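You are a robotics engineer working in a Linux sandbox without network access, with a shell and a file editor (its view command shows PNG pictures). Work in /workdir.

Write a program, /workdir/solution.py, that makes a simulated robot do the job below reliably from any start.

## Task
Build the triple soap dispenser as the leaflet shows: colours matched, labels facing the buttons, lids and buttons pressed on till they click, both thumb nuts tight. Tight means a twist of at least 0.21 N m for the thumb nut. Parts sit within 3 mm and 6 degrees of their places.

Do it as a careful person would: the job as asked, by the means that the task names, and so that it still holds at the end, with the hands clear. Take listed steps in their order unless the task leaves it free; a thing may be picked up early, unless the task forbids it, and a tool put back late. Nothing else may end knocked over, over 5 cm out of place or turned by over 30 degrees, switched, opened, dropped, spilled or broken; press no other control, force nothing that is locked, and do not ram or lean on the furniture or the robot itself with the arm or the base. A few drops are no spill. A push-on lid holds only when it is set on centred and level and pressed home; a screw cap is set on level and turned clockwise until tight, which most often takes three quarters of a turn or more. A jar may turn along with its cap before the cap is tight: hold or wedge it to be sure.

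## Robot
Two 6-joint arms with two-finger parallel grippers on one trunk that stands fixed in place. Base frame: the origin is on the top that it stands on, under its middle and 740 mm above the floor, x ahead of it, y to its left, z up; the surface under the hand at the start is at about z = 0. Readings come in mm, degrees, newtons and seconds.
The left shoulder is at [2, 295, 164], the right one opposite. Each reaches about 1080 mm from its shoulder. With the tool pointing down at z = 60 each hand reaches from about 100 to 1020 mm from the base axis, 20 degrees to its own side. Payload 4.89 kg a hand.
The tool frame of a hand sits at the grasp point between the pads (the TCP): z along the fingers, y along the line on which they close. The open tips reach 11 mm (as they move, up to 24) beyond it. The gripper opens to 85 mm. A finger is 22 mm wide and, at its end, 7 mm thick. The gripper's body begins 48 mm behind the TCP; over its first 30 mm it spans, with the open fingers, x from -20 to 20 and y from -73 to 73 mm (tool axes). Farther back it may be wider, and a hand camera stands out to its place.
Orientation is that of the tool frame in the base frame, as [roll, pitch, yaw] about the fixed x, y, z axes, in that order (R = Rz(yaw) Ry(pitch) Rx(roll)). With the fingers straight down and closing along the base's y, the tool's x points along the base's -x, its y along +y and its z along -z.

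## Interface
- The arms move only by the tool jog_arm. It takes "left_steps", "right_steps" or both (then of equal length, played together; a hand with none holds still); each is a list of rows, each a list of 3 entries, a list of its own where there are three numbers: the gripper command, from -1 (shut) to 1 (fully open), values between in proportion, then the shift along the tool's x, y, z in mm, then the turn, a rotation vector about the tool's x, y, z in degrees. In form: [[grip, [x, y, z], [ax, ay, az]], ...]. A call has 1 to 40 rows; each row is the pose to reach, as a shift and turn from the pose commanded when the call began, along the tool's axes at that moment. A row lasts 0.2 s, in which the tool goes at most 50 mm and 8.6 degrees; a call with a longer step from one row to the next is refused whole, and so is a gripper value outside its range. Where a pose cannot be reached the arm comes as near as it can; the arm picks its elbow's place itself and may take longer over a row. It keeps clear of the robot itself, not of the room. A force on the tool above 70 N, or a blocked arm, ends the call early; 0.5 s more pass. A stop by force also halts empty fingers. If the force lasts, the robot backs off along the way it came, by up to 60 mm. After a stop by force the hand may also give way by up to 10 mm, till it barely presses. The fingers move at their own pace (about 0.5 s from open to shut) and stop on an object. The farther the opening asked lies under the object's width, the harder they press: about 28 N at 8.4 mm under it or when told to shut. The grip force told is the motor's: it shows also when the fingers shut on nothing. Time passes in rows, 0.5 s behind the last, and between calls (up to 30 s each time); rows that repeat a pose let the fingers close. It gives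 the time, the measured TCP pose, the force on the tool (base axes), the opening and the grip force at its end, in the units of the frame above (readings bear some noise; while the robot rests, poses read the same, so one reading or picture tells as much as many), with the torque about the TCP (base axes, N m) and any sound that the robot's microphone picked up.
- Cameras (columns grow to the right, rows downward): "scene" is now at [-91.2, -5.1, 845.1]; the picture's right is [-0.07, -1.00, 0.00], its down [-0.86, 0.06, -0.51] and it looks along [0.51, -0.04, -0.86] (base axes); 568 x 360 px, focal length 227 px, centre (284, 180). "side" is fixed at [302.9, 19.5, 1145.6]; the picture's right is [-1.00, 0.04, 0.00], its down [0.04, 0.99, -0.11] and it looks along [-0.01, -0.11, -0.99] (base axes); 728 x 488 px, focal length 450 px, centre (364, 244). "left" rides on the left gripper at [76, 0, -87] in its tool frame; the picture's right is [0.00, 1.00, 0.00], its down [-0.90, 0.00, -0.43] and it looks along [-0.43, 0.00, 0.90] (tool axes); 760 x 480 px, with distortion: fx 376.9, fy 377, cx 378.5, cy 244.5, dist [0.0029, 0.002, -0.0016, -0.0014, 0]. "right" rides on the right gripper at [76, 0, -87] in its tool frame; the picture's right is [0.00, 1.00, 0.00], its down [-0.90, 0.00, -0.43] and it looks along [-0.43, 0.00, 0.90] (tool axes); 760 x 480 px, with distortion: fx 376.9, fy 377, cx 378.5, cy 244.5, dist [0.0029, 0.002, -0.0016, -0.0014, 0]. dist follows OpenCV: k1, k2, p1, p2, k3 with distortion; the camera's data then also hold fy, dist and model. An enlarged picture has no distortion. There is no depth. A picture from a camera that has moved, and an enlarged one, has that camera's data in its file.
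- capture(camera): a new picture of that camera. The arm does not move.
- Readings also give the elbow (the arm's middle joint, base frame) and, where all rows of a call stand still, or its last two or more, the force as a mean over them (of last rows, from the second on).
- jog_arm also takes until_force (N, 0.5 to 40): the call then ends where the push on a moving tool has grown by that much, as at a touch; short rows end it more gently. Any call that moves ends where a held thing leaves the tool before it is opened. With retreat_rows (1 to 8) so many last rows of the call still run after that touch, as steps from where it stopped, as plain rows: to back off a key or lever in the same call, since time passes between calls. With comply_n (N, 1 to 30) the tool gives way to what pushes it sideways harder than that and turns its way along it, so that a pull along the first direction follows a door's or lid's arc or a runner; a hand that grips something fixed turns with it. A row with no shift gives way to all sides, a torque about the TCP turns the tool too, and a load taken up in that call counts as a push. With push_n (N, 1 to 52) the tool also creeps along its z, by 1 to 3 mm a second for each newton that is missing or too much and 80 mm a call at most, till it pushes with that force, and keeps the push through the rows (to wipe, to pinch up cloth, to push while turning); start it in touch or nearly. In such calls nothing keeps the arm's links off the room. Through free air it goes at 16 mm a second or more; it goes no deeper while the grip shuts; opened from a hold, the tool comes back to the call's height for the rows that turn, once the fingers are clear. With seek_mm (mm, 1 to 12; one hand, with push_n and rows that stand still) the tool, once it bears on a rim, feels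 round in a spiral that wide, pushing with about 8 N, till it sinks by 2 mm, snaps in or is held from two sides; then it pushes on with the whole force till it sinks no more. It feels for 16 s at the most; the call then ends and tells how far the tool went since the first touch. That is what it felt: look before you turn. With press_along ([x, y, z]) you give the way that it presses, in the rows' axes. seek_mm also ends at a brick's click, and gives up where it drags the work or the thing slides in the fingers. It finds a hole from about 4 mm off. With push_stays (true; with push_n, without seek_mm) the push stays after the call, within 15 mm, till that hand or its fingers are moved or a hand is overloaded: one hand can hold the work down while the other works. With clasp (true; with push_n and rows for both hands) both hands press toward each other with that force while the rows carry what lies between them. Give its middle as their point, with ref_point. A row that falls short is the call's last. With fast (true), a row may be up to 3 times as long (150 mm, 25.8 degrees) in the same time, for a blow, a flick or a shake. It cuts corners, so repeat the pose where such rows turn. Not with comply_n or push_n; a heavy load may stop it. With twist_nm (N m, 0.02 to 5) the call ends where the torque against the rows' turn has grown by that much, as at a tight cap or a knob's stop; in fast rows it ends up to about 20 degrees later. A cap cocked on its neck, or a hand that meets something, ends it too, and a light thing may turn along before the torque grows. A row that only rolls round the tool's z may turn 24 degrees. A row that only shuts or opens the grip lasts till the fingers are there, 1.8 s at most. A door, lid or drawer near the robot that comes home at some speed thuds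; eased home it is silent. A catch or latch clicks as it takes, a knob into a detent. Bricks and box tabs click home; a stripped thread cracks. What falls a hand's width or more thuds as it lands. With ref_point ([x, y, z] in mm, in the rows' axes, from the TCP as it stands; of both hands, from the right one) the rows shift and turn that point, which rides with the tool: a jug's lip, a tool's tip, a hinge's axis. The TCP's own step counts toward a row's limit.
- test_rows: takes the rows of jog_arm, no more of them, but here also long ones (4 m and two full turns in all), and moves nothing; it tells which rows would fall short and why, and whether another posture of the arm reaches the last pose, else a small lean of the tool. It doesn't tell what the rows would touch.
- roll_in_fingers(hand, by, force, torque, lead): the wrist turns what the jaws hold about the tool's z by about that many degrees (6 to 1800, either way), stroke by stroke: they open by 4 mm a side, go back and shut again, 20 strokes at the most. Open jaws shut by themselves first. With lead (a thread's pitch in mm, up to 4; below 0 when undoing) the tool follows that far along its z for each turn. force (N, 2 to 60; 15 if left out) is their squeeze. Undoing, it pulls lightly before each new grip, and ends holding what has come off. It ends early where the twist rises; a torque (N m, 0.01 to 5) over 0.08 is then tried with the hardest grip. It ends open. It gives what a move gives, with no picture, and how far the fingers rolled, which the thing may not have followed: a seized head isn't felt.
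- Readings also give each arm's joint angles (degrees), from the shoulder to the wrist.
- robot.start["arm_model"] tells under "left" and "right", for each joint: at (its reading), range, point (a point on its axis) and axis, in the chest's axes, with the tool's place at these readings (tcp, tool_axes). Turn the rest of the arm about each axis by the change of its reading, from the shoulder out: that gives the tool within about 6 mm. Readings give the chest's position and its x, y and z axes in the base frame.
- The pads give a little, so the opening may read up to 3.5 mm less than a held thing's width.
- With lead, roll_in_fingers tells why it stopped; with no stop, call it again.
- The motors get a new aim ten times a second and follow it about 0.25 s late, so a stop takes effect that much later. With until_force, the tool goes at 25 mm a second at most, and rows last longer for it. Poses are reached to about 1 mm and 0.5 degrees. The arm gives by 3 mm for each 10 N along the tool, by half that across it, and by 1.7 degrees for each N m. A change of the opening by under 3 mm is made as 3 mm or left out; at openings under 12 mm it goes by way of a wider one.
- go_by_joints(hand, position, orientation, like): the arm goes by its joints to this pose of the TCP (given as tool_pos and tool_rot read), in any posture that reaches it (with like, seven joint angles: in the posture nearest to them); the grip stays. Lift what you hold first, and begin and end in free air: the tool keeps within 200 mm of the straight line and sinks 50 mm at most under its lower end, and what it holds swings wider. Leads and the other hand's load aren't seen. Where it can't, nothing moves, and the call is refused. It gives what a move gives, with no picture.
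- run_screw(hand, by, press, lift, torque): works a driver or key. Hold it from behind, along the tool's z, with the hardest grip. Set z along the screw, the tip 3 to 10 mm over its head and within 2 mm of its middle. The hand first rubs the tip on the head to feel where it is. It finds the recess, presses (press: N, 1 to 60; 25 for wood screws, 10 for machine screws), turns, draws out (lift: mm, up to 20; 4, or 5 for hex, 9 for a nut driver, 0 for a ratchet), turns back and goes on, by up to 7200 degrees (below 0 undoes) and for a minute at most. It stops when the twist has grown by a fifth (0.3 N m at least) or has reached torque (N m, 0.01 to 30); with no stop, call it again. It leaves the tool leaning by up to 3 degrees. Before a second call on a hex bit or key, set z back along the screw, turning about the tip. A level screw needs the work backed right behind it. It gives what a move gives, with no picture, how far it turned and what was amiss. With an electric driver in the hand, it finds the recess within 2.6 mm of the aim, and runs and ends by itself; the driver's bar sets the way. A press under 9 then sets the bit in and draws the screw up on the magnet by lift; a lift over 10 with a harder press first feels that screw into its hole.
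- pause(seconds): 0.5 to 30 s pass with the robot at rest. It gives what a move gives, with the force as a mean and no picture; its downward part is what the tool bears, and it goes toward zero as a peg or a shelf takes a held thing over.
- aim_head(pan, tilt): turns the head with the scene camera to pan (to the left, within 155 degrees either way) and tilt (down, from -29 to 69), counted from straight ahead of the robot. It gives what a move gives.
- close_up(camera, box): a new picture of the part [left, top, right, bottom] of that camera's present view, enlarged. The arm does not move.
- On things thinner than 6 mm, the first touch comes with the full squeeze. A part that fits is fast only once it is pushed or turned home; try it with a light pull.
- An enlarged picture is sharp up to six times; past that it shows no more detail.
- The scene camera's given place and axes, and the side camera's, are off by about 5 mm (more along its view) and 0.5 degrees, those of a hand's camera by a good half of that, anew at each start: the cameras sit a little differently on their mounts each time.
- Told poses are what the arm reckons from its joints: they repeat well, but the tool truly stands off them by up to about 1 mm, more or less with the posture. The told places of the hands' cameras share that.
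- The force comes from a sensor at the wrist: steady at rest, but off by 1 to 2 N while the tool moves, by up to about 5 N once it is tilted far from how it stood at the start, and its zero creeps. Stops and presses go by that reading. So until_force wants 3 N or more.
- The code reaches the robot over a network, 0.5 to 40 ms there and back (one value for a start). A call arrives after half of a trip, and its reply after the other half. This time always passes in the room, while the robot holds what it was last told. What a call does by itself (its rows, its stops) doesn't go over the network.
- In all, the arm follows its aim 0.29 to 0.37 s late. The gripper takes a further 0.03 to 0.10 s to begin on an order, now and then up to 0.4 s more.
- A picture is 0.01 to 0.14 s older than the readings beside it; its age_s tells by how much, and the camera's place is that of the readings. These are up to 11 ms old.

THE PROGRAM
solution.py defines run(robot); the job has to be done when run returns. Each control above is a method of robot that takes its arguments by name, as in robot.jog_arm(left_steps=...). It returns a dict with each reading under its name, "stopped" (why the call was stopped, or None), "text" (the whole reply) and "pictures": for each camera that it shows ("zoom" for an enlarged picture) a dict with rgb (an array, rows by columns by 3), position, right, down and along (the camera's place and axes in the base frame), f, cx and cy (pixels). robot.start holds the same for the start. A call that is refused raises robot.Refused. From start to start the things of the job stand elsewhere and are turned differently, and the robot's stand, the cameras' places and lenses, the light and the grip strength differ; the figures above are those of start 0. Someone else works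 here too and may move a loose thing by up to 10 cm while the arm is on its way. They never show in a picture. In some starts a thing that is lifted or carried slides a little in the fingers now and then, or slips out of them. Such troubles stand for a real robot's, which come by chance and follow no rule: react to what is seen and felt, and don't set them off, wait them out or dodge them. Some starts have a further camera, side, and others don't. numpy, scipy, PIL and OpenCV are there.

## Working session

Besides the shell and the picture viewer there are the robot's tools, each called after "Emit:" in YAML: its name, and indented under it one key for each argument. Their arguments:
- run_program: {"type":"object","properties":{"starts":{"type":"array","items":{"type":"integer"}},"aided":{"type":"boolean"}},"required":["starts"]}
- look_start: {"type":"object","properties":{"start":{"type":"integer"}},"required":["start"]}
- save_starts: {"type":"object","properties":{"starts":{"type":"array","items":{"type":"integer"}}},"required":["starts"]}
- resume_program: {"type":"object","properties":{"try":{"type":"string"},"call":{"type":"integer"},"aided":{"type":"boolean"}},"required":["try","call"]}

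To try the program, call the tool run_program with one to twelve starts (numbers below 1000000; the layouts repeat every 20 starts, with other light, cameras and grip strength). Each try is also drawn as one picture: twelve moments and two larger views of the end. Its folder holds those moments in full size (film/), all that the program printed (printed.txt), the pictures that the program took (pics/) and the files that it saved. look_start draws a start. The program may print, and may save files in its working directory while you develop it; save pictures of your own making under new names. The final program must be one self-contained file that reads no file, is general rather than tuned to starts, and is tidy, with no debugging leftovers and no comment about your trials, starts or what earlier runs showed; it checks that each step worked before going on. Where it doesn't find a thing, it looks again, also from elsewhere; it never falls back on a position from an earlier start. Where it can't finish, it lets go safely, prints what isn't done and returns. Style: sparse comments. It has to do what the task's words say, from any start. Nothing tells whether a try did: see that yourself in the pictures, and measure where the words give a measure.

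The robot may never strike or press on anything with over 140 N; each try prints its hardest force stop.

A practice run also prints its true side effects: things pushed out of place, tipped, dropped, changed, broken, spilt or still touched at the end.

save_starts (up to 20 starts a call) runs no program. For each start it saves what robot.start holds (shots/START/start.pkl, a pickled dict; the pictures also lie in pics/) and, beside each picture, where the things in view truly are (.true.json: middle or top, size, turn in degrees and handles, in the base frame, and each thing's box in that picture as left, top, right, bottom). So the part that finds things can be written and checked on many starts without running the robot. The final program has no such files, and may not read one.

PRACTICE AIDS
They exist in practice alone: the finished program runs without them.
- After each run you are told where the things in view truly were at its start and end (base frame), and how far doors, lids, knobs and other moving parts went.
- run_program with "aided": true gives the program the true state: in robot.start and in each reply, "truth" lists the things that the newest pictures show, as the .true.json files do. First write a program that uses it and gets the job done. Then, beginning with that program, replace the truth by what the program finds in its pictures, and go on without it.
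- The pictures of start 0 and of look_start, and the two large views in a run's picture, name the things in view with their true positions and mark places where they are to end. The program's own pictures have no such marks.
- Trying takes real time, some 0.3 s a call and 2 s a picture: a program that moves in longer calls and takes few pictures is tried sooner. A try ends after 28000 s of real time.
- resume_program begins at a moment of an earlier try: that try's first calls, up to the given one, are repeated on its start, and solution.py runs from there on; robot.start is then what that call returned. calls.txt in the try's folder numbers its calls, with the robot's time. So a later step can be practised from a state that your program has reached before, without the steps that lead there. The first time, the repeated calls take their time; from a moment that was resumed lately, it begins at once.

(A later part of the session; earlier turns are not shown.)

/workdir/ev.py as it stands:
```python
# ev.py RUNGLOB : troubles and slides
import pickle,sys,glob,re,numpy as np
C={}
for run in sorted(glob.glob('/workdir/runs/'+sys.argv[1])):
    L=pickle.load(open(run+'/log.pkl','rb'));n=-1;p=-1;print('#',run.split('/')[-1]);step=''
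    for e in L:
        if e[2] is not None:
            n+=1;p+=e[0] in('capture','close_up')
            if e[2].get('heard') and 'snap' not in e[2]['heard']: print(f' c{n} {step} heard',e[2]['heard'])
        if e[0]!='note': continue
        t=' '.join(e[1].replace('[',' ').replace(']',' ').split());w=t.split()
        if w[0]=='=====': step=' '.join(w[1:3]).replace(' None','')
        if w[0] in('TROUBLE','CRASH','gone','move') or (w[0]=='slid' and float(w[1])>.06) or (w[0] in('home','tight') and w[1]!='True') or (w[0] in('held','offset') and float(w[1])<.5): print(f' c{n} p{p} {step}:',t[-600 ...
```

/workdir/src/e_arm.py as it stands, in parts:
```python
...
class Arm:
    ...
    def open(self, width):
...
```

View /workdir/runs/026_start200/film.png

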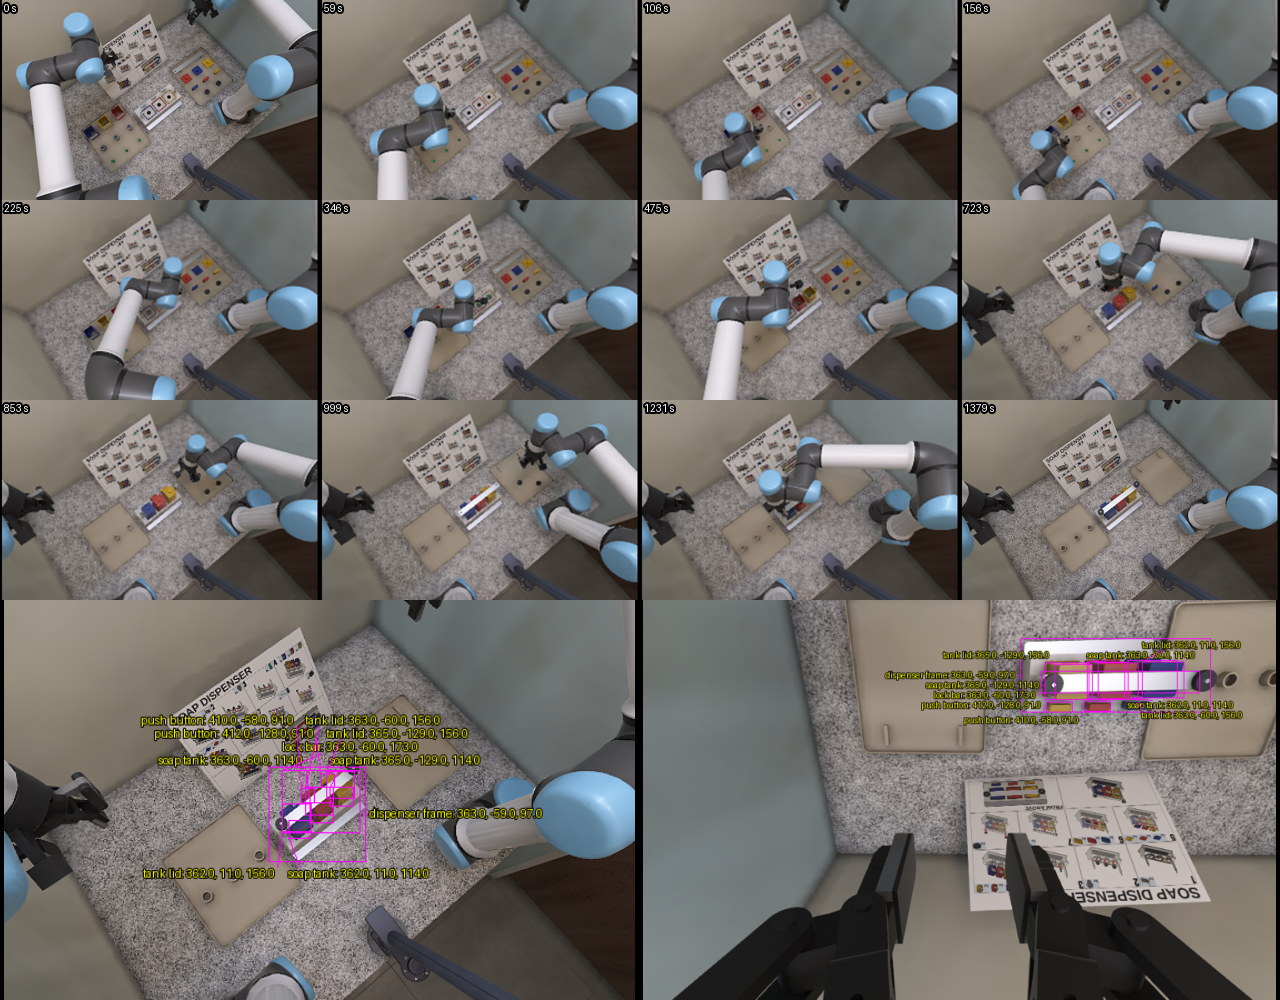

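```bash
cd /workdir && python3 -c "
from PIL import Image
import glob
for f in sorted(glob.glob('runs/026*/film.png')): print(f, Image.open(f).size)"; head -5 runs/026_start200/calls.txt; tail -45 runs/026_start200/calls.txt
```

```text
runs/026_start200/film.png (1280, 1000)
runs/026_start201/film.png (1280, 1000)
runs/026_start202/film.png (1280, 1000)
runs/026_start203/film.png (1280, 1000)
runs/026_start204/film.png (1280, 1000)
runs/026_start205/film.png (1280, 1000)
runs/026_start206/film.png (1280, 1000)
runs/026_start207/film.png (1280, 1000)
runs/026_start208/film.png (1280, 1000)
runs/026_start209/film.png (1280, 1000)
runs/026_start210/film.png (1280, 1000)
runs/026_start211/film.png (1280, 1000)
1 4.2 s jog_arm
2 8.8 s jog_arm
3 13.3 s jog_arm
4 14.3 s pause
5 14.3 s capture
888 1312.9 s pause
889 1313.0 s close_up
890 1315.6 s jog_arm
891 1317.6 s jog_arm
892 1318.4 s jog_arm
893 1319.2 s jog_arm
894 1320.3 s jog_arm
895 1321.1 s jog_arm
896 1323.5 s jog_arm
897 1325.7 s jog_arm
898 1326.7 s jog_arm
899 1327.8 s pause
900 1327.8 s close_up
901 1330.5 s jog_arm
902 1332.5 s jog_arm
903 1333.5 s jog_arm
904 1334.3 s jog_arm
905 1335.3 s jog_arm
906 1336.1 s jog_arm
907 1340.5 s jog_arm
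908 1344.9 s jog_arm
909 1346.0 s jog_arm
910 1347.0 s pause
911 1347.0 s close_up
912 1349.6 s jog_arm
913 1351.6 s jog_arm
914 1352.4 s jog_arm
915 1353.2 s jog_arm
916 1354.2 s jog_arm
917 1355.1 s jog_arm
918 1359.5 s jog_arm
919 1360.7 s jog_arm
920 1361.7 s jog_arm
921 1362.7 s pause
922 1362.7 s close_up
923 1364.9 s jog_arm
924 1365.7 s jog_arm
925 1366.7 s jog_arm
926 1367.5 s jog_arm
927 1368.4 s jog_arm
928 1369.2 s jog_arm
929 1370.0 s jog_arm
930 1370.8 s jog_arm
931 1372.2 s jog_arm
932 1378.9 s jog_arm
```

```bash
cd /workdir && python3 -c "
from PIL import Image, ImageDraw
for name,starts in (('a',range(201,205)),('b',range(205,209)),('c',range(209,212))):
    M=Image.new('RGB',(1280,400*len(starts)))
    for i,s in enumerate(starts):
        im=Image.open(f'runs/026_start{s}/film.png').convert('RGB')
        M.paste(im.crop((960+50,400+25,1280-30,600-25)).resize((640,400),Image.LANCZOS),(0,400*i))
        M.paste(im.crop((640,600,1280,1000)),(640,400*i))
        ImageDraw.Draw(M).text((5,400*i+5),str(s),fill='white')
    M.save(f'/tmp/ends_{name}.png')
"
```

```text
(no output)
```

View /tmp/ends_a.png

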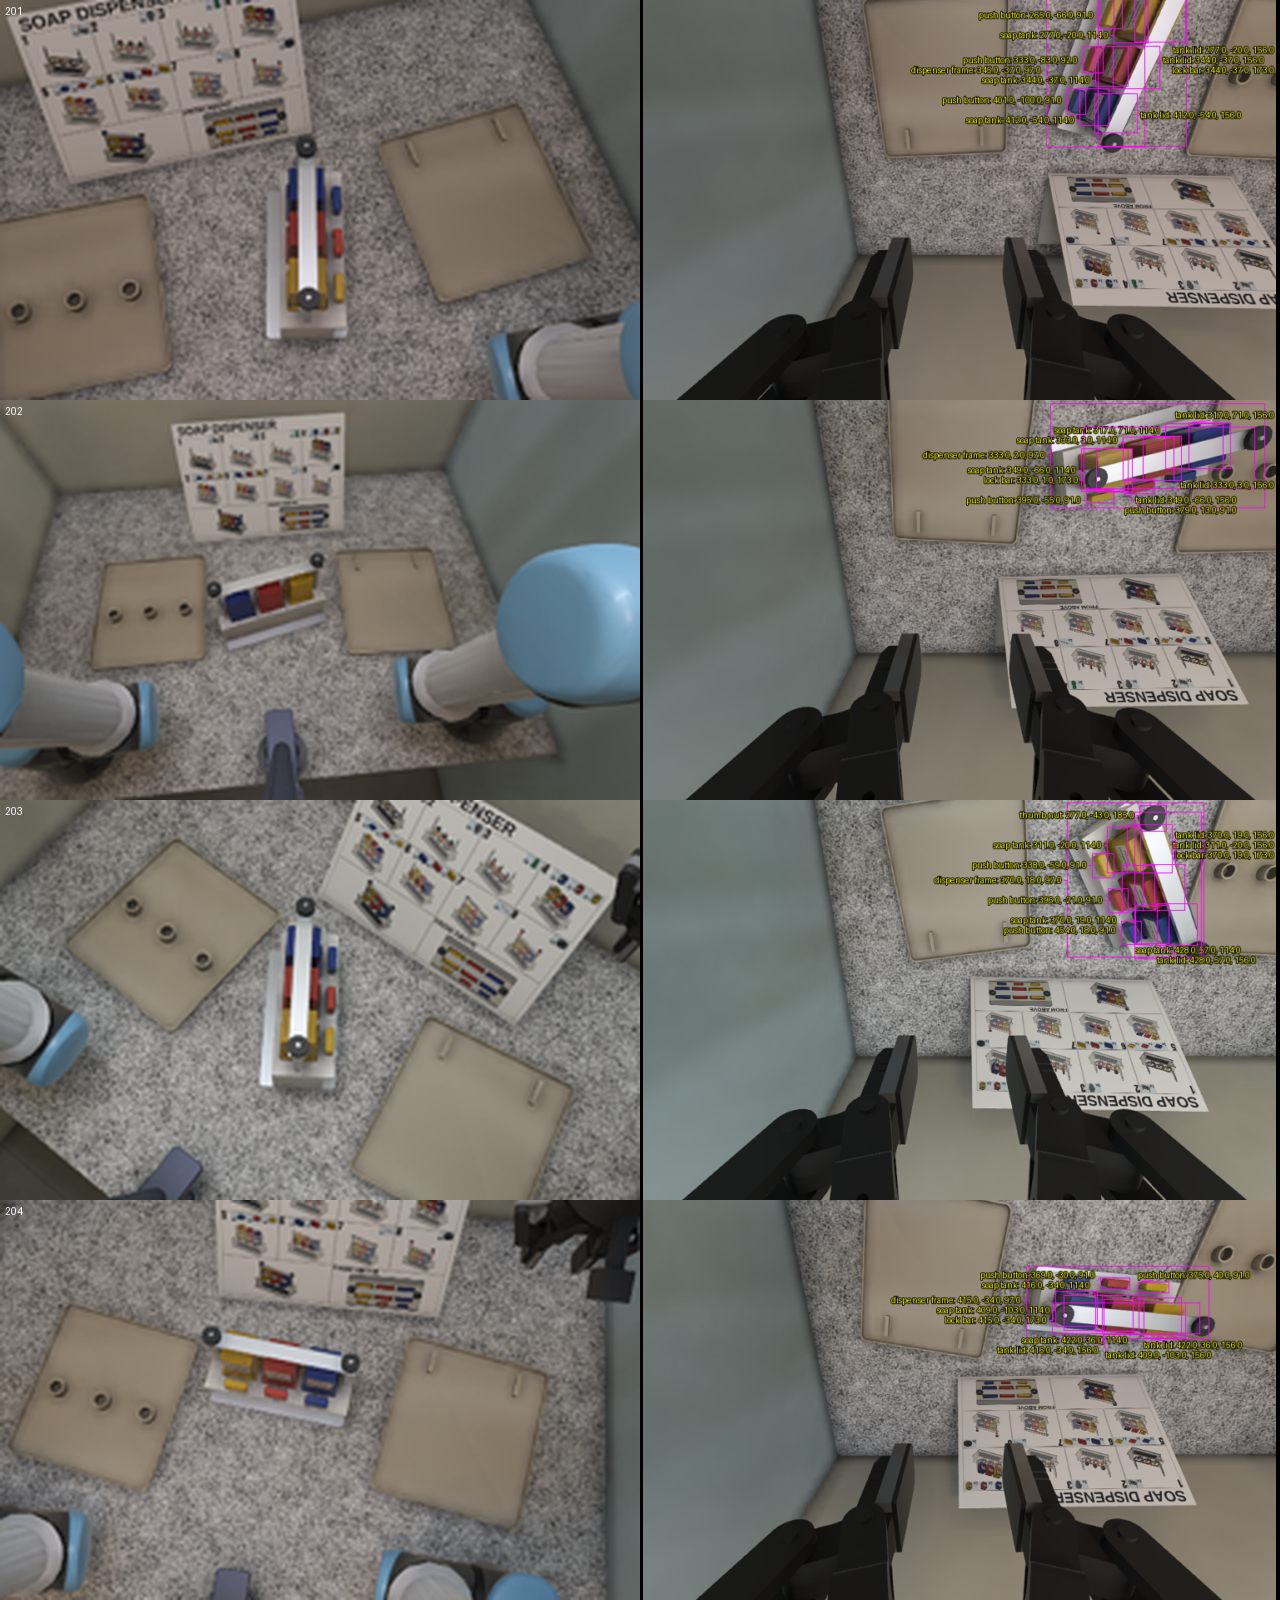

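View /tmp/ends_b.png

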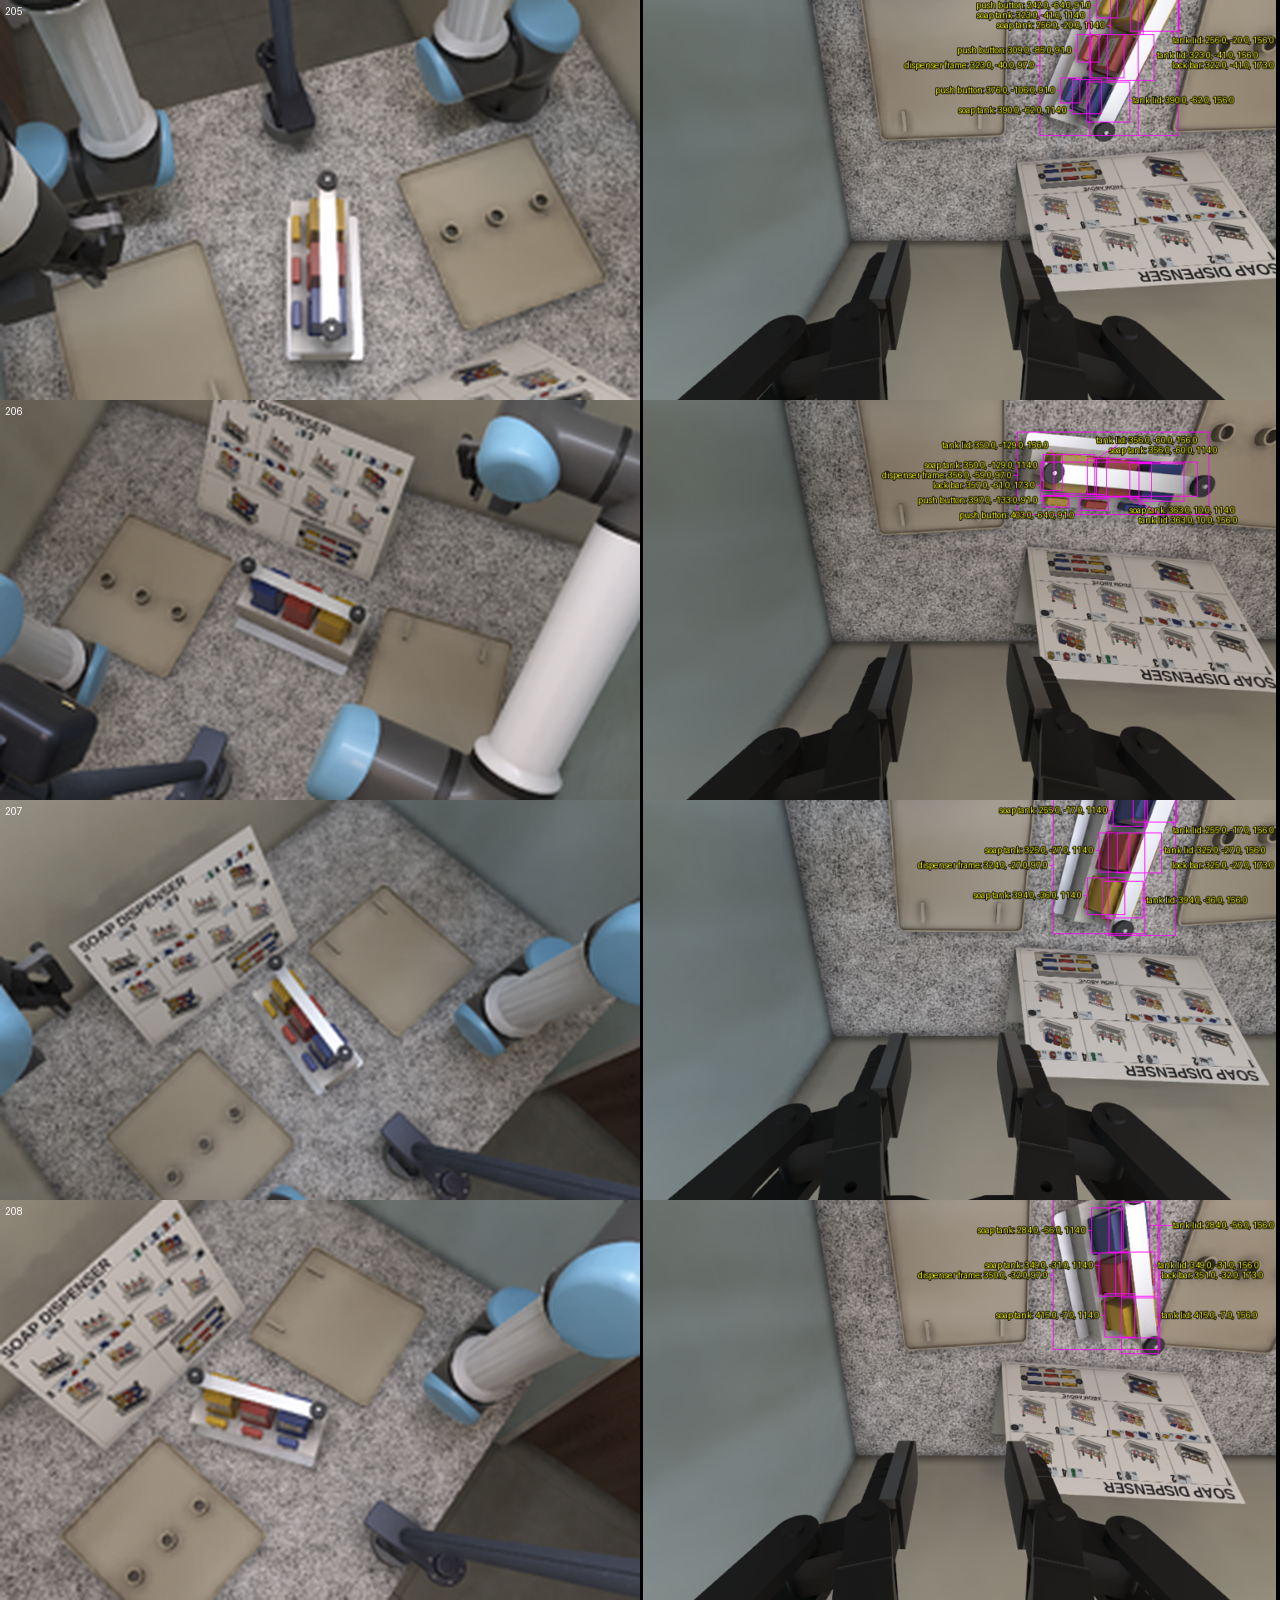

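View /tmp/ends_c.png

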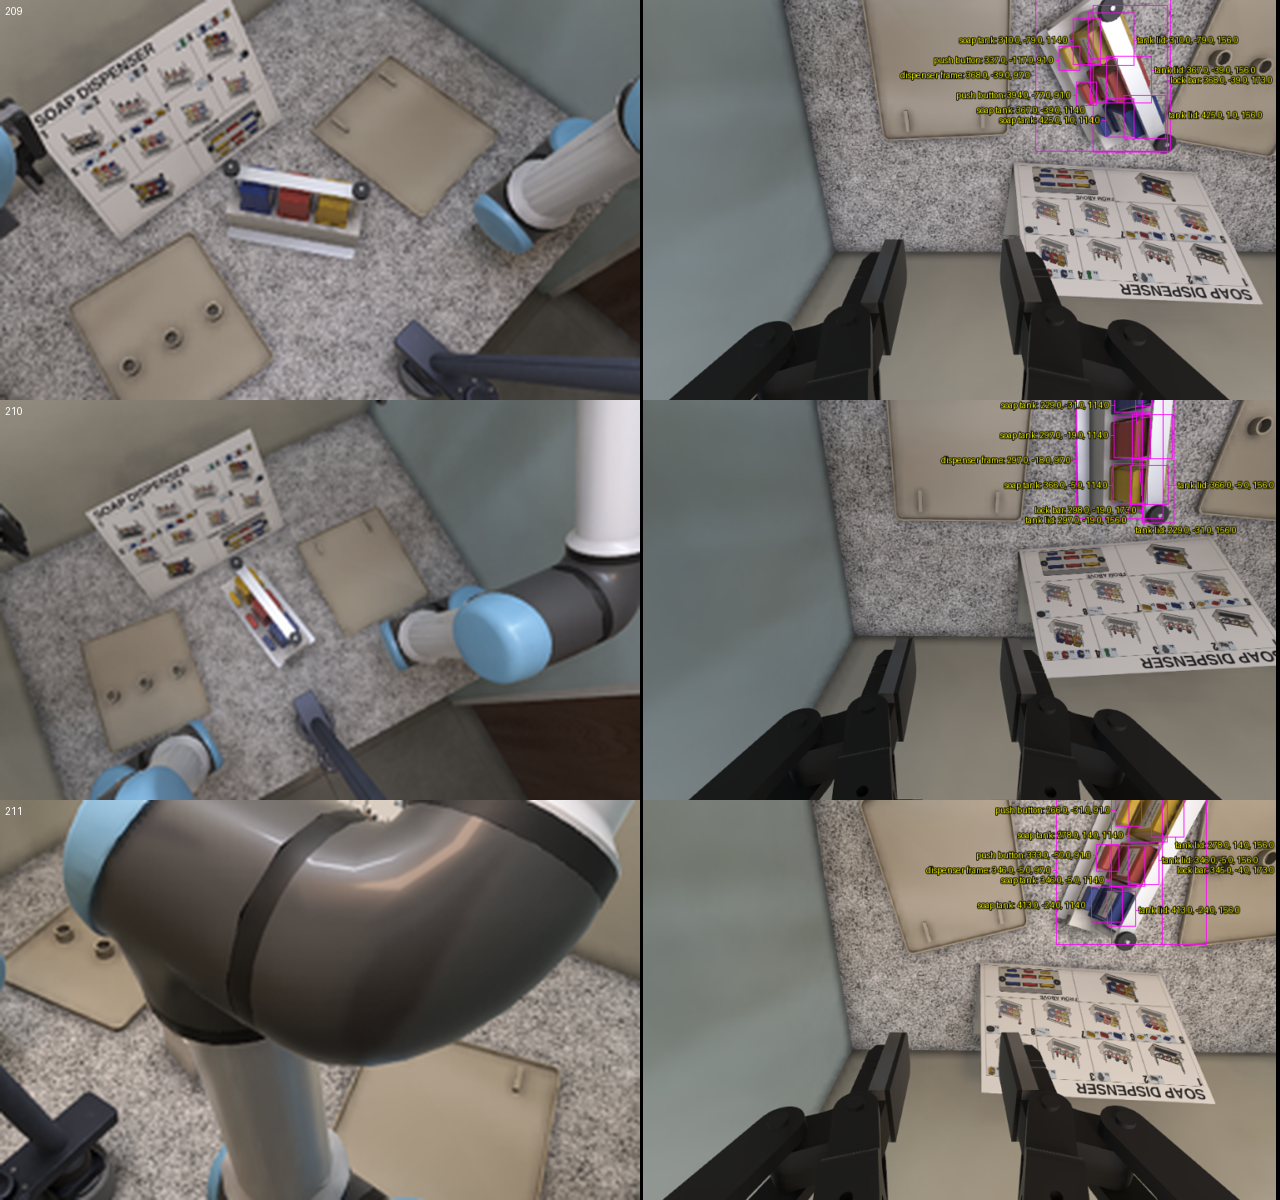

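View /workdir/runs/026_start211/film.png

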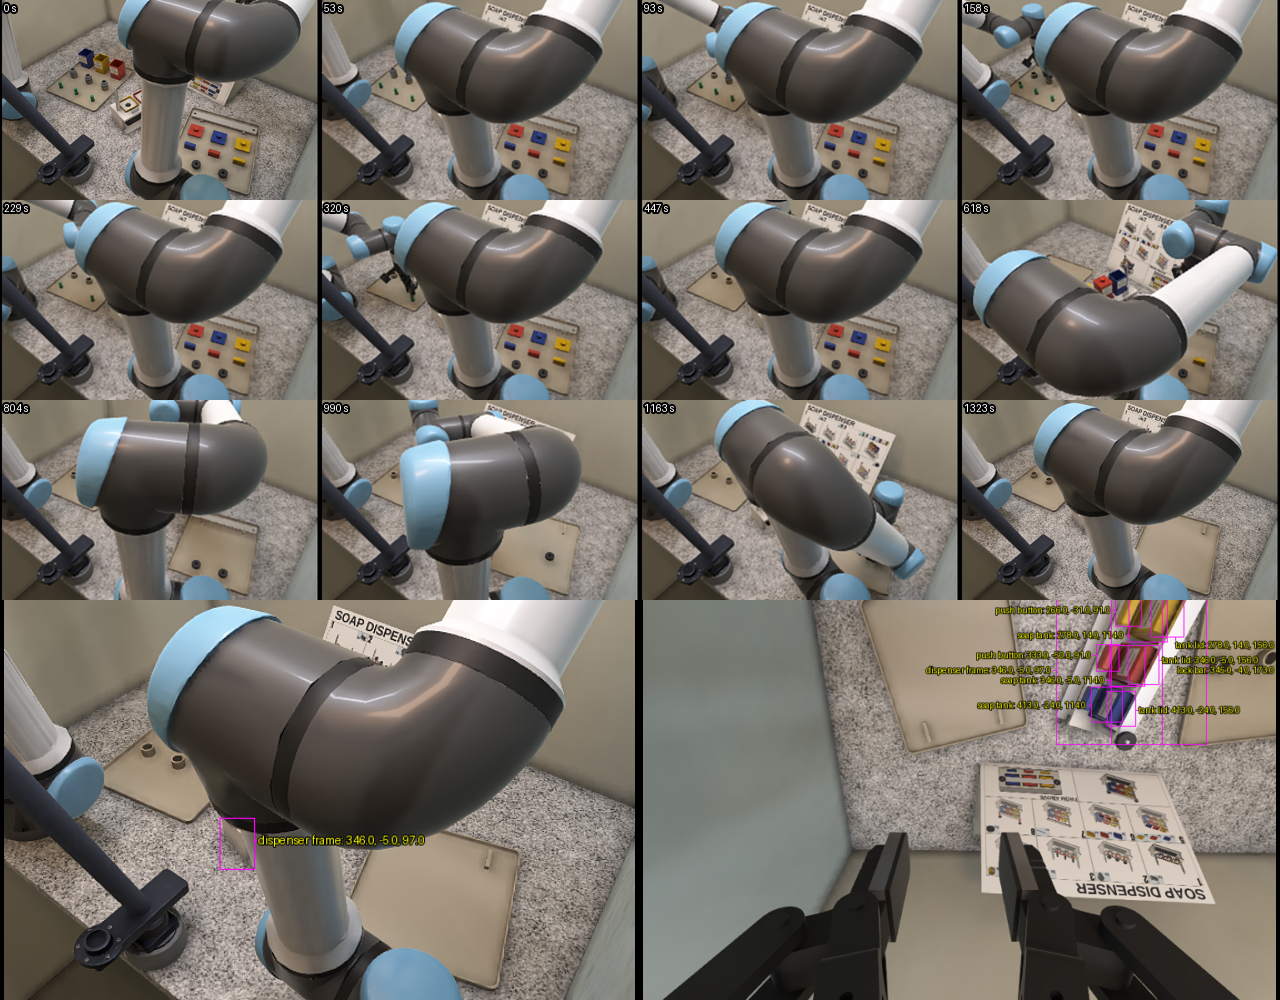

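```bash
cd /workdir && cp solution.py final_026.py && cat > seq.py <<'E'
import sys,glob,re
L={'jog_arm':'j','pause':'p','capture':'C','close_up':'z','test_rows':'t'}
for d in sorted(glob.glob(sys.argv[1])):
    rows=[l.split() for l in open(d+'/calls.txt')]
    print(d,{len(r) for r in rows},{r[3] for r in rows})
    s=''.join(L.get(r[3],'?') for r in rows)
    for m in re.finditer(r't+[^t]*|^[^t]+',s):
        c=re.sub(r'j+',lambda k:str(len(k.group())),m.group()).replace('p','')
        print(f'{m.start()+1}:{c}',end=' ')
    print()
E
python3 seq.py 'runs/026_start20[01]'; python3 seq.py 'runs/024_start137'; cat evs.sh; sh evs.sh 'runs/024_start137' 30
```

```text
runs/026_start200 {4} {'capture', 'pause', 'close_up', 'jog_arm', 'test_rows'}
1:3C1C2C1Czzzz 20:t1C1z4z 33:t1Cz1z5z 48:t1C1z4z 61:t1Cz1z7z 78:t1C1z4z 91:t1Cz1z5z 106:t1C1z4z 119:t1Cz1z19 146:t1C1z4z 159:t1Cz1z18 185:t1C1z4z 198:t1Cz1z18 224:t1z 228:t1C1z4z 241:t2Cz1z5z 257:t1z 261:t1C1z4z 274:t2Cz1z5z 290:t1z 294:t1C1z4z 307:t2Cz1z5z1 324:t1C1z4z 337:t1Cz1z11 356:t1C1z4z 369:t2Cz1z13 391:t2C1z4z 405:t2Cz1z19 433:t1C2z4z 447:t2Cz1z20 476:t2C1z4z 490:t2Cz1z17 516:t2C1z41 530:t1z 534:t1z 538:t2z2C 547:t1z 551:t1z 555:t3z 561:t1z 565:t1C1z4z 578:t2Cz1z19 606:t2C1C4C 620:t2CC1C5C 636:t1C1z4z 649:t1z4 657:t1C1z4z 670:t1Cz1z24z7z9z9z9z9z9z9z10 789:t2C1z4z 803:t1z4 811:t1C1z4z 824:t2Cz1z13z7z9z9z9z9z9z9z10 
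runs/026_start201 {4} {'capture', 'pause', 'close_up', 'jog_arm', 'test_rows'}
1:3C1C2C1Czzzzz 21:t1C1z4z 34:t1Cz1z5z 49:t1C1z4z 62:t1Cz1z11z 83:t1C1z4z 96:t1Cz1z9z 115:t2C1z4z 129:t2Cz1z18 156:t1C1z4z 169:t1Cz1z19 196:t1C1z4z 209:t1Cz1z20 237:t2z 242:t1C1z4z 255:t2Cz1z5z 271:t2z 276:t1C1z4z 289:t1Cz1z5z 304:t1z 308:t1C1z4z 321:t1Cz1z5z1 337:t1C2z4z 351:t1Cz1z14 373:t1C1z4z 386:t1Cz1z15 409:t1C1z4z 422:t1Cz1z13 443:t2C1z4z 457:t1Cz1z12 477:t1C1z4z 490:t2Cz1z10 509:t1C1z4z 522:t1Cz1z11 541:t1C1C4C 554:t1CC1C6C 570:t1C1z4z 583:t1z4 591:t1C1z4z 604:t1Cz1z21z8z9z9z9z9z9z9z8 719:tttt2C1z4z 736:t1Cz1z13z7z9z9z9z9z9z9z10 
runs/024_start137 {4} {'test_rows', 'close_up', 'pause', 'capture', 'jog_arm'}
1:3C1Czzzz2C1Cz 21:t1C1z4z 34:t1Cz1z5z 49:t1C1z4z 62:t1Cz1z5z 77:t1C1z4z 90:t1Cz1z5z 105:t1C1z4z 118:t1Cz1z18 144:t1C1z4z 157:t1Cz1z18 183:t1C1z4z 196:t1Cz1z18 222:t1z 226:t1C1z4z 239:t1Cz1z5z 254:t1z 258:t1C1z4z 271:t1Cz1z5z 286:t1z 290:t1C1z4z 303:t1Cz1z5z1 319:t2C1z4z 333:t2Cz1z27 369:t2C1z4z 383:t1Cz2z1 394:t1Cz1z1 404:t1z4 412:t1C1z4z 425:t1Cz1z30 463:t1C1z4z 476:t1Cz1z12 496:t2C1z4z 510:t3Cz1z19 539:tttt2C2z4z 557:t2Cz1z24 590:t1C1z4z 603:t2Cz1z21 633:t1C1C4C 646:t2C6 657:t2C1C42C1C2C2C 685:t1z 689:t1C 693:t2z 698:t1C 702:t1C1C4C 715:t1CC1C5C1 731:t1C1z4z 744:t1z4 752:t1C1z4z 765:t1Cz1z9z7z9z9z9z9z9z9z8 867:t3C1z4z 882:t1z4 890:t1C1z4z 903:t1Cz1z10z7z9z9z9z9z9z9z13 
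python3 ev.py "$1" | cut -c1-${3:-150} | awk -v m=${2:-14} 'BEGIN{n=0} /^#/{n=0} {if(n++<m)print}'
```

```bash
cd /workdir && python3 seq.py 'runs/026_start20[2-9]' | cut -c1-900 | sed 's/{.*//'; python3 seq.py 'runs/026_start21*' | sed 's/{.*//'
```

```text
runs/026_start202 
1:3C1C2C1Czzz 19:t1C1z4z 32:t1Cz1z5z 47:t1C1z4z 60:t1Cz1z19z 89:t1C1z4z 102:t1Cz1z5z 117:t1C1z4z 130:t1Cz1z20 158:t1C1z4z 171:t1Cz1z21 200:t1C1z4z 213:t1Cz1z22 243:t1z 247:t1C1z4z 260:t1Cz1z5z 275:t1z 279:t1C1z4z 292:t1Cz1z5z 307:t1z 311:t1C1z4z 324:t2Cz1z5z1 341:t1C2z4z 355:t1Cz1z14 377:t1C1z4z 390:t1Cz1z16 414:t1C1z5z 428:t1Cz2z12 449:t2C1z5z 464:t2Cz1z26 499:t3C1z4z 514:t2Cz1z18 541:t2C1z4z 555:t3Cz1z19 584:t2C1C4C 598:t2CC1C6C 615:t1C1z5z 629:t1z4 637:t1C1z4z 650:t1Cz2z10z7z9z9z9z9z9z9z6 752:t1C1z4z 765:t1Cz1z9z7z9z9z9z9z9z9z14 
runs/026_start203 
1:3C1C2C1Czz 18:t1C1z4z 31:t1Cz1z5z 46:t1C1z4z 59:t1Cz1z5z 74:t1C1z4z 87:t1Cz1z5z 102:t1C1z4z 115:t1Cz1z20 143:t1C1z4z 156:t1Cz1z19 183:t2C1z4z 197:t1Cz1z23 228:t1z 232:t2C1z4z 246:t3Cz1z5z 263:t2z 268:t1C1z4z 281:t1Cz1z5z 296:t1z 300:t1C1z4z 313:t1Cz1z5z1 329:t2C1z4z 343:t2Cz1z14 366:t1C1z5z 380:t1Cz1z22 410:t1C1z4z 423:t1Cz1z30 461:t1C1z4z 474:t1Cz1z11 493:t2C1z4z 507:t1Cz1z20 535:t1C1z41 548:t1z 552:t1z 556:t1z 560:t2z1C 568:t1z 572:t1z 576:t2z 581:t1C1z4z 594:t1Cz1z36 638:t2C1C4C 652:t1CC1C6C 668:t1C1z4z 681:t1Cz1z8z8z9z9z9z9z9z9z9 784:t1C1z4z 797:t1z4 805:t1C1z4z 818:t1Cz1z8z8z9z9z9z9z9z9z15 
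runs/026_start204 
1:3C1C2C1C 16:t1C1z4z 29:t1Cz1z5z 44:t1C1z4z 57:t1Cz1z5z 72:t1C1z4z 85:t1Cz1z5z 100:t1C1z4z 113:t1Cz1z19 140:ttttt1C1z4z 157:t1Cz1z19 184:t1C1z4z 197:t1Cz1z18 223:t1z 227:t1C1z4z 240:t1Cz1z5z 255:t1z 259:t1C1z4z 272:t1Cz1z5z 287:t1z 291:t1C1z4z 304:t1Cz1z5z1 320:t1C2z4z 334:t1Cz1z20 362:t1C1z4z 375:t1Cz1z12 395:t1C1z4z 408:t1Cz1z22 438:t2C1z4z 452:t2Cz1z20 481:t1C2z4z 495:t1Cz1z18 521:t1C1z4z 534:t1Cz1z13 555:t2C1C4C 569:t2CC1C5C 585:ttttt1C1z5z 603:t1Cz1z10z7z9z9z9z9z9z9z13 711:t2C1z4z 725:t2z4 734:t1C1z4z 747:t1Cz1z10z7z9z9z9z9z9z9z8 
runs/026_start205 
1:3C1Czzzz2C1Czzz 23:t1C1z4z 36:t1Cz1z5z 51:t2C1z4z 65:t2Cz1z5z 81:t1C1z4z 94:t1Cz1z5z 109:t2C1z4z 123:t1Cz2z18 150:t1C1z4z 163:t1Cz1z20 191:t1C1z4z 204:t1Cz1z18 230:t3z 236:t1C1z4z 249:t3Cz1z5z 266:t3z 272:t1C1z4z 285:t1Cz1z5z 300:t1z 304:t1C1z5z 318:t1Cz1z5z1 334:t1C1z4z 347:t2Cz1z14 370:t1C1z5z 384:t1Cz1z13 405:t1C1z3C 418:t1z 422:t1z 426:t2z 431:t1C1z4z 444:t1Cz1z14 466:tttt1C1z4z 482:t2Cz1z18 509:tt2C1z5z 525:t2Cz1z12 546:t1C1z4z 559:t1Cz1z19 586:t1C1C4C 599:t1CC1C5C 614:t1C1z4z 627:t1z4 635:t2C1z4z 649:t1Cz1z9z8z9z9z9z9z9z9z9 753:t2C2z4z 768:t1z4 776:t1C1z4z 789:t1Cz1z11z8z9z9z9z9z9z9z14 
runs/026_start206 
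1:3C1Czzz2C1Czzz 22:t1C1z4z 35:t1Cz1z5z 50:t1C1z4z 63:t1Cz1z5z 78:t1C1z4z 91:t1Cz1z5z 106:t2C1z4z 120:t2Cz1z19 148:t1C1z4z 161:t1Cz2z18 188:t2C1z4z 202:t1Cz1z19 229:t1z 233:t1C1z4z 246:t3Cz1z5z 263:t1z 267:t2C1z4z 281:t2Cz2z5z 298:t1z 302:t1C2z4z 316:t2Cz1z5z2 334:t2C1z4z 348:t1Cz1z20 376:t1C1z4z 389:t1Cz1z30 427:t1C1z4z 440:t1Cz1z14 462:t1C1z4z 475:t1Cz1z13 496:ttt1C1z4z 511:t2Cz1z22 542:t1C1z4z 555:t2Cz1z17 581:t2C1C4C 595:t2CC1C5C 611:ttt1C1z4z 626:t1z4 634:t1C1z5z 648:t1Cz1z12z7z9z9z9z9z9z9z8 753:ttt2C1z4z 769:t1z4 777:t1C1z4z 790:t1Cz1z16z7z9z9z9z9z9z9z15 
runs/026_start207 
1:3C1Czzzz2C1Cz 21:t1C1z4z 34:t1Cz1z10z 54:t1C1z4z 67:t1Cz1z5z 82:t1C1z4z 95:t1Cz1z5z 110:t2C1z4z 124:t2Cz1z18 151:t1C1z4z 164:t1Cz1z18 190:t1C1z4z 203:t1Cz1z19 230:t1z 234:t1C1z4z 247:t1Cz1z5z 262:t1z 266:t1C1z4z 279:t1Cz1z5z 294:t2z 299:t1C1z4z 312:t2Cz1z5z3 331:t2C1z4z 345:t2Cz1z12 366:t1C1z5z 380:t2Cz1z13 402:t2C1z4z 416:t1Cz1z13 437:ttt1C1z4z 452:t1Cz1z14 474:t1C1z4z 487:t1Cz1z22 517:t1C1z4z 530:t1Cz1z11 549:t1C1C4C 562:t1CC1C6C 578:t1C1z4z 591:t1z4 599:t1C1z4z 612:t1Cz1z8z8z9z9z9z9z9z9z7 713:t2C1z4z 727:t1z4 735:t1C1z4z 748:t1Cz1z8z8z9z9z9z9z9z9z11 
runs/026_start208 
1:3C1Cz2C1Cz 18:t1C1z4z 31:t1Cz1z5z 46:t1C1z4z 59:t1Cz1z5z 74:t1C1z4z 87:t1Cz1z5z 102:t2C1z4z 116:t2Cz1z20 145:t2C1z4z 159:t2Cz1z19 187:t1C1z4z 200:t1Cz1z19 227:t1z 231:t1C1z4z 244:t1Cz1z5z 259:t1z 263:t1C1z4z 276:t1Cz1z5z 291:t2z 296:t1C1z4z 309:t1Cz1z5z2 326:t1C2z4z 340:t1Cz1z13 361:t1C1z4z 374:t1Cz1z13 395:t1C1z4z 408:t1Cz1z11 427:t1C2z4z 441:t1Cz1z27 476:t1C1z4z 489:t1Cz1z21 518:t1C1z5z 532:t1Cz1z18 558:t1C1C4C 571:t1CC1C5C 586:t1C1z4z 599:t1z4 607:t1C1z4z 620:t1Cz1z8z8z9z9z9z9z9z9z6 720:ttttt2C1z4z 738:t1Cz2z13z8z9z9z9z9z9z9z16 
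runs/026_start209 
1:3C1Czzz2C1Czzz 22:t1C1z4z 35:t1Cz1z5z 50:t1C1z4z 63:t1Cz1z5z 78:t1C1z4z 91:t1Cz1z5z 106:ttttt1C1z4z 123:t2Cz1z19 151:t1C1z4z 164:t1Cz1z18 190:t1C1z4z 203:t1Cz1z19 230:t1z 234:t1C1z4z 247:t2Cz1z5z 263:t1z 267:t1C1z4z 280:t1Cz1z5z 295:t1z 299:t1C1z4z 312:t1Cz1z5z1 328:t1C1z4z 341:t2Cz1z13 363:t1C1z4z 376:t2Cz1z20 405:t2C1z4z 419:t1Cz1z14 441:t1C1z4z 454:t1Cz1z24 486:t1C1z2C 498:t1z 502:t1z 506:t2z 511:t1C1z4z 524:t1Cz2z25 558:t1C1z5z 572:t1Cz1z11 591:t2C1C4C 605:t1CC2C5C 621:t2C1z4z 635:t1z4 643:t1C1z4z 656:t2Cz1z8z7z9z9z9z9z9z9z9 759:t2C1z4z 773:t1z4 781:t1C1z4z 794:t2Cz1z8z7z9z9z9z9z9z9z14 
runs/026_start210 
1:3C1Czz2C1Czz 20:t1C1z4z 33:t1Cz1z5z 48:t1C1z4z 61:t1Cz1z5z 76:t1C1z4z 89:t1Cz1z5z 104:t1C1z4z 117:t1Cz1z20 145:t1C1z4z 158:t1Cz1z18 184:t2C1z4z 198:t2Cz1z19 226:t1z 230:t1z 234:t1z 238:t2z 243:t2C1z4z 257:t1Cz1z5z 272:t1z 276:t1C1z4z 289:t1Cz1z5z 304:t1z 308:t1C1z4z 321:t1Cz1z5z1 337:t1C1z4z 350:t2Cz1z12 371:t1C1z4z 384:t1Cz1z15 407:t1C1z41 420:t1z 424:t1z 428:t2z1C 436:t1z 440:t2z 445:t2z 450:t1z 454:t1C1z4z 467:t2Cz1z12 488:t1C1z5z 502:t2Cz1z13 524:t1C1z4z 537:t1Cz1z13 558:t1C1z4z 571:t1Cz1z13 592:t1C1C4C 605:t1CC1C5C 620:t1C1z4z 633:t1z4 641:t1C1z4z 654:t1Cz1z10z8z9z9z9z9z9z9z13 763:t1C2z4z 777:t1z4 785:t1C1z4z 798:t2Cz1z8z8z9z9z9z9z9z9z13 
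runs/026_start211 
1:3C1Czz2C1Czz 20:t1C1z4z 33:t1Cz1z9z 52:t1C1z4z 65:t1Cz1z5z 80:t1C1z4z 93:t1Cz1z5z 108:t1C1z4z 121:t1Cz1z19 148:t1C1z4z 161:t1Cz1z18 187:t1C1z4z 200:t1Cz1z18 226:t1z 230:t1C2z4z 244:t2Cz1z6z 261:t2z 266:t1C1z4z 279:t1Cz1z5z 294:t1z 298:t1C1z4z 311:t1Cz1z5z1 327:t1C1z5z 341:t2Cz1z15 365:t1C1z5z 379:t1Cz1z19 406:t2C1z4z 420:t1Cz1z15 443:t1C1z4z 456:t1Cz1z21 485:t1C1z4z 498:t1Cz1z24 530:t1C1z4z 543:t1Cz1z14 565:t1C1C4C 578:t1CC1C5C 593:t1C1z41 606:t1C1z4z 619:t1z4 627:t1C1z4z 640:t1Cz1z8z8z9z9z9z9z9z9z10 744:t2z 749:t1z 753:t2z 758:t1z 762:t1C1z4z 775:t1Cz1z8z8z9z9z9z9z9z9z12 
```

```bash
cd /workdir && cmp solution.py final_026.py && cmp final_026.py runs/026_start200/solution.py && python3 -c "
import json,glob
f=sorted(glob.glob('shots/*/pics/*.true.json')+glob.glob('shots/*/*.true.json')+glob.glob('start0/pics/*.true.json'))
print(len(f)); print(open(f[0]).read()[:500] if f else '')"; grep -n "truth" src/z_debug.py | head -8
cat > inspect_only.py <<'E'
def run(robot):
    seen = {}

    def look(camera):
        for thing in robot.capture(camera=camera).get("truth", []):
            text = {k: v for k, v in thing.items() if k in ("name", "middle", "turn", "turn_deg")}
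            seen[str(text)] = text

    print("opening", robot.start["right_opening"], "at", robot.start["right_tool_pos"], "stopped", robot.start.get("stopped"))
    for camera in ("right", "left", "scene"):
        look(camera)
    if min(robot.start["right_tool_pos"][2], robot.start["left_tool_pos"][2]) > 550:
        for shift in ([110, 280, 180], [-90, 0, 0]):
            robot.jog_arm(right_steps=[[1, [v * i / 12 for v in shift], [0, 0, 0]] for i in range(1, 13)])
            look("right")
    for key in sorted(seen):
        print(*seen[key].values())
E
cp inspect_only.py solution.py
```

```text
80
{"time_s": 0.0, "things": [{"name": "dispenser frame", "centre": [364.0, -59.0, 97.0], "size": [250.0, 126.0, 195.0], "yaw": 92.0, "tilt": 0, "foot_top_z": [0.0, 195.0], "box": [132, -3, 206, 0]}, {"name": "dispenser nozzle", "centre": [368.0, 310.0, 26.0], "size": [32.0, 32.0, 43.0], "yaw": -88.0, "tilt": 0, "foot_top_z": [4.0, 47.0]}, {"name": "rubber valve", "centre": [283.0, 307.0, 20.0], "size": [15.0, 15.0, 31.0], "yaw": -88.0, "tilt": 0, "foot_top_z": [4.0, 35.0]}, {"name": "soap tank", "
```

```bash
cd /workdir && cat > inspect_only.py <<'E'
def run(robot):
    seen = set()

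    def look(camera):
        truth = robot.capture(camera=camera).get("truth", [])
        for t in truth["things"] if isinstance(truth, dict) else truth:
            seen.add(f"{t['name']} {t.get('centre')} yaw {t.get('yaw')} tilt {t.get('tilt')}")

    print("opening", robot.start.get("right_opening"), "at", robot.start.get("right_tool_pos"), "stopped", robot.start.get("stopped"))
    for camera in ("right", "left", "scene"):
        look(camera)
    if min(robot.start["right_tool_pos"][2], robot.start["left_tool_pos"][2]) > 550:
        for shift in ([110, 280, 180], [-90, 0, 0]):
            robot.jog_arm(right_steps=[[1, [v * i / 12 for v in shift], [0, 0, 0]] for i in range(1, 13)])
            look("right")
    print("\n".join(sorted(seen)))
E
cp inspect_only.py solution.py
```

```text
(no output)
```

Emit:
resume_program:
  try: "026_start211"
  call: 880
  aided: true

```text
start 211: the program ran to its end; ended at 1329 s after 7 calls; force stops 0; side effects: none; picture: runs/027_start211/film.png
truly, at the start (base frame, mm): dispenser frame middle [346.0, -4.0, 97.0], turned -16.0 degrees; dispenser nozzle middle [322.0, 380.0, 26.0], turned -82.0 degrees; rubber valve middle [238.0, 369.0, 20.0], turned -82.0 degrees; soap tank middle [432.0, 309.0, 40.0], turned -82.0 degrees; dispenser nozzle middle [333.0, 295.0, 26.0], turned -82.0 degrees; rubber valve middle [249.0, 284.0, 20.0], turned -82.0 degrees; soap tank middle [444.0, 223.0, 40.0], turned -82.0 degrees; dispenser nozzle middle [345.0, 210.0, 26.0], turned -82.0 degrees; rubber valve middle [261.0, 199.0, 20.0], turned -82.0 degrees; soap tank middle [421.0, 394.0, 40.0], turned -82.0 degrees; lock bar middle [464.0, -295.0, 17.0], turned -76.0 degrees; tank lid middle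 [413.0, -397.0, 16.0], turned -76.0 degrees; push button middle [339.0, -416.0, 17.0], turned -76.0 degrees; tank lid middle [370.0, -231.0, 16.0], turned -76.0 degrees; push button middle [317.0, -333.0, 17.0], turned -76.0 degrees; tank lid middle [392.0, -314.0, 16.0], turned -76.0 degrees
truly, at the end (base frame, mm): dispenser frame middle [346.0, -5.0, 97.0], turned -15.0 degrees; dispenser nozzle middle [278.0, 15.0, 72.0], turned -160.0 degrees; soap tank middle [278.0, 14.0, 114.0], turned -16.0 degrees; dispenser nozzle middle [413.0, -23.0, 72.0], turned -141.0 degrees; rubber valve middle [278.0, 14.0, 91.0], turned 143.0 degrees; soap tank middle [346.0, -5.0, 114.0], turned -15.0 degrees; dispenser nozzle middle [346.0, -5.0, 72.0], turned -129.0 degrees; rubber valve middle [413.0, -23.0, 92.0], turned -113.0 degrees; soap tank middle [413.0, -24.0, 114.0], turned -15.0 degrees; lock bar middle [345.0, -4.0, 173.0], turned -16.0 degrees; tank lid middle [278.0, 14.0, 156.0], turned -106.0 degrees; push button middle [266.0, -31.0, 91.0], turned -15.0 degrees; tank lid middle [346.0, -5.0, 156.0], turned -15.0 degrees; push button middle [333.0, -50.0, 91.0], turned -16.0 degrees; tank lid middle [413.0, -24.0, 156.0], turned -105.0 degrees; push button middle [401.0, -69.0, 91.0], turned -16.0 degrees
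opening 38.5 at [400.6, -310.1, 600.3] stopped None
dispenser frame [346.0, -5.0, 97.0] yaw -15.0 tilt 0
dispenser nozzle [278.0, 15.0, 72.0] yaw -160.0 tilt 0
dispenser nozzle [346.0, -5.0, 72.0] yaw -129.0 tilt 0
dispenser nozzle [413.0, -23.0, 72.0] yaw -141.0 tilt 0
lock bar [345.0, -4.0, 173.0] yaw -16.0 tilt 0
push button [266.0, -31.0, 91.0] yaw -15.0 tilt 0
push button [333.0, -50.0, 91.0] yaw -16.0 tilt 0
push button [401.0, -69.0, 91.0] yaw -16.0 tilt 0
rubber valve [278.0, 14.0, 91.0] yaw 143.0 tilt 0
rubber valve [346.0, -5.0, 92.0] yaw -69.0 tilt 0
rubber valve [413.0, -23.0, 92.0] yaw -113.0 tilt 0
soap tank [278.0, 14.0, 114.0] yaw -16.0 tilt 0
soap tank [346.0, -5.0, 114.0] yaw -15.0 tilt 0
soap tank [413.0, -24.0, 114.0] yaw -15.0 tilt 0
tank lid [278.0, 14.0, 156.0] yaw -106.0 tilt 0
tank lid [346.0, -5.0, 156.0] yaw -15.0 tilt 0
tank lid [413.0, -24.0, 156.0] yaw -105.0 tilt 0
```

```bash
cd /workdir && cp final_026.py solution.py
```

```text
(no output)
```

```bash
cd /workdir && ls runs/027_start211/pics | tail -12; cp $(ls runs/027_start211/pics/*right.png | tail -2 | head -1) /tmp/end211.png
```

```text
940_right.json
940_right.png
941_left.json
941_left.png
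942_scene.json
942_scene.png
944_right.json
944_right.png
946_right.json
946_right.png
```

View /tmp/end211.png

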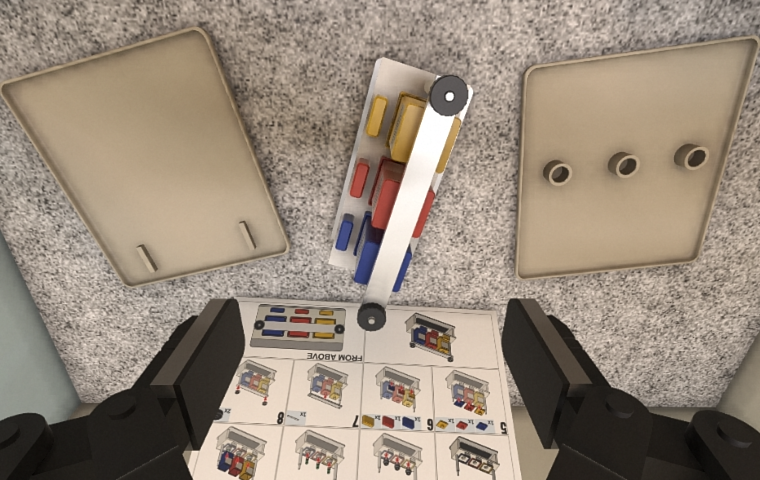

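```bash
cd /workdir && ls runs/027_start211/pics | wc -l; cp inspect_only.py solution.py
```

```text
10
```

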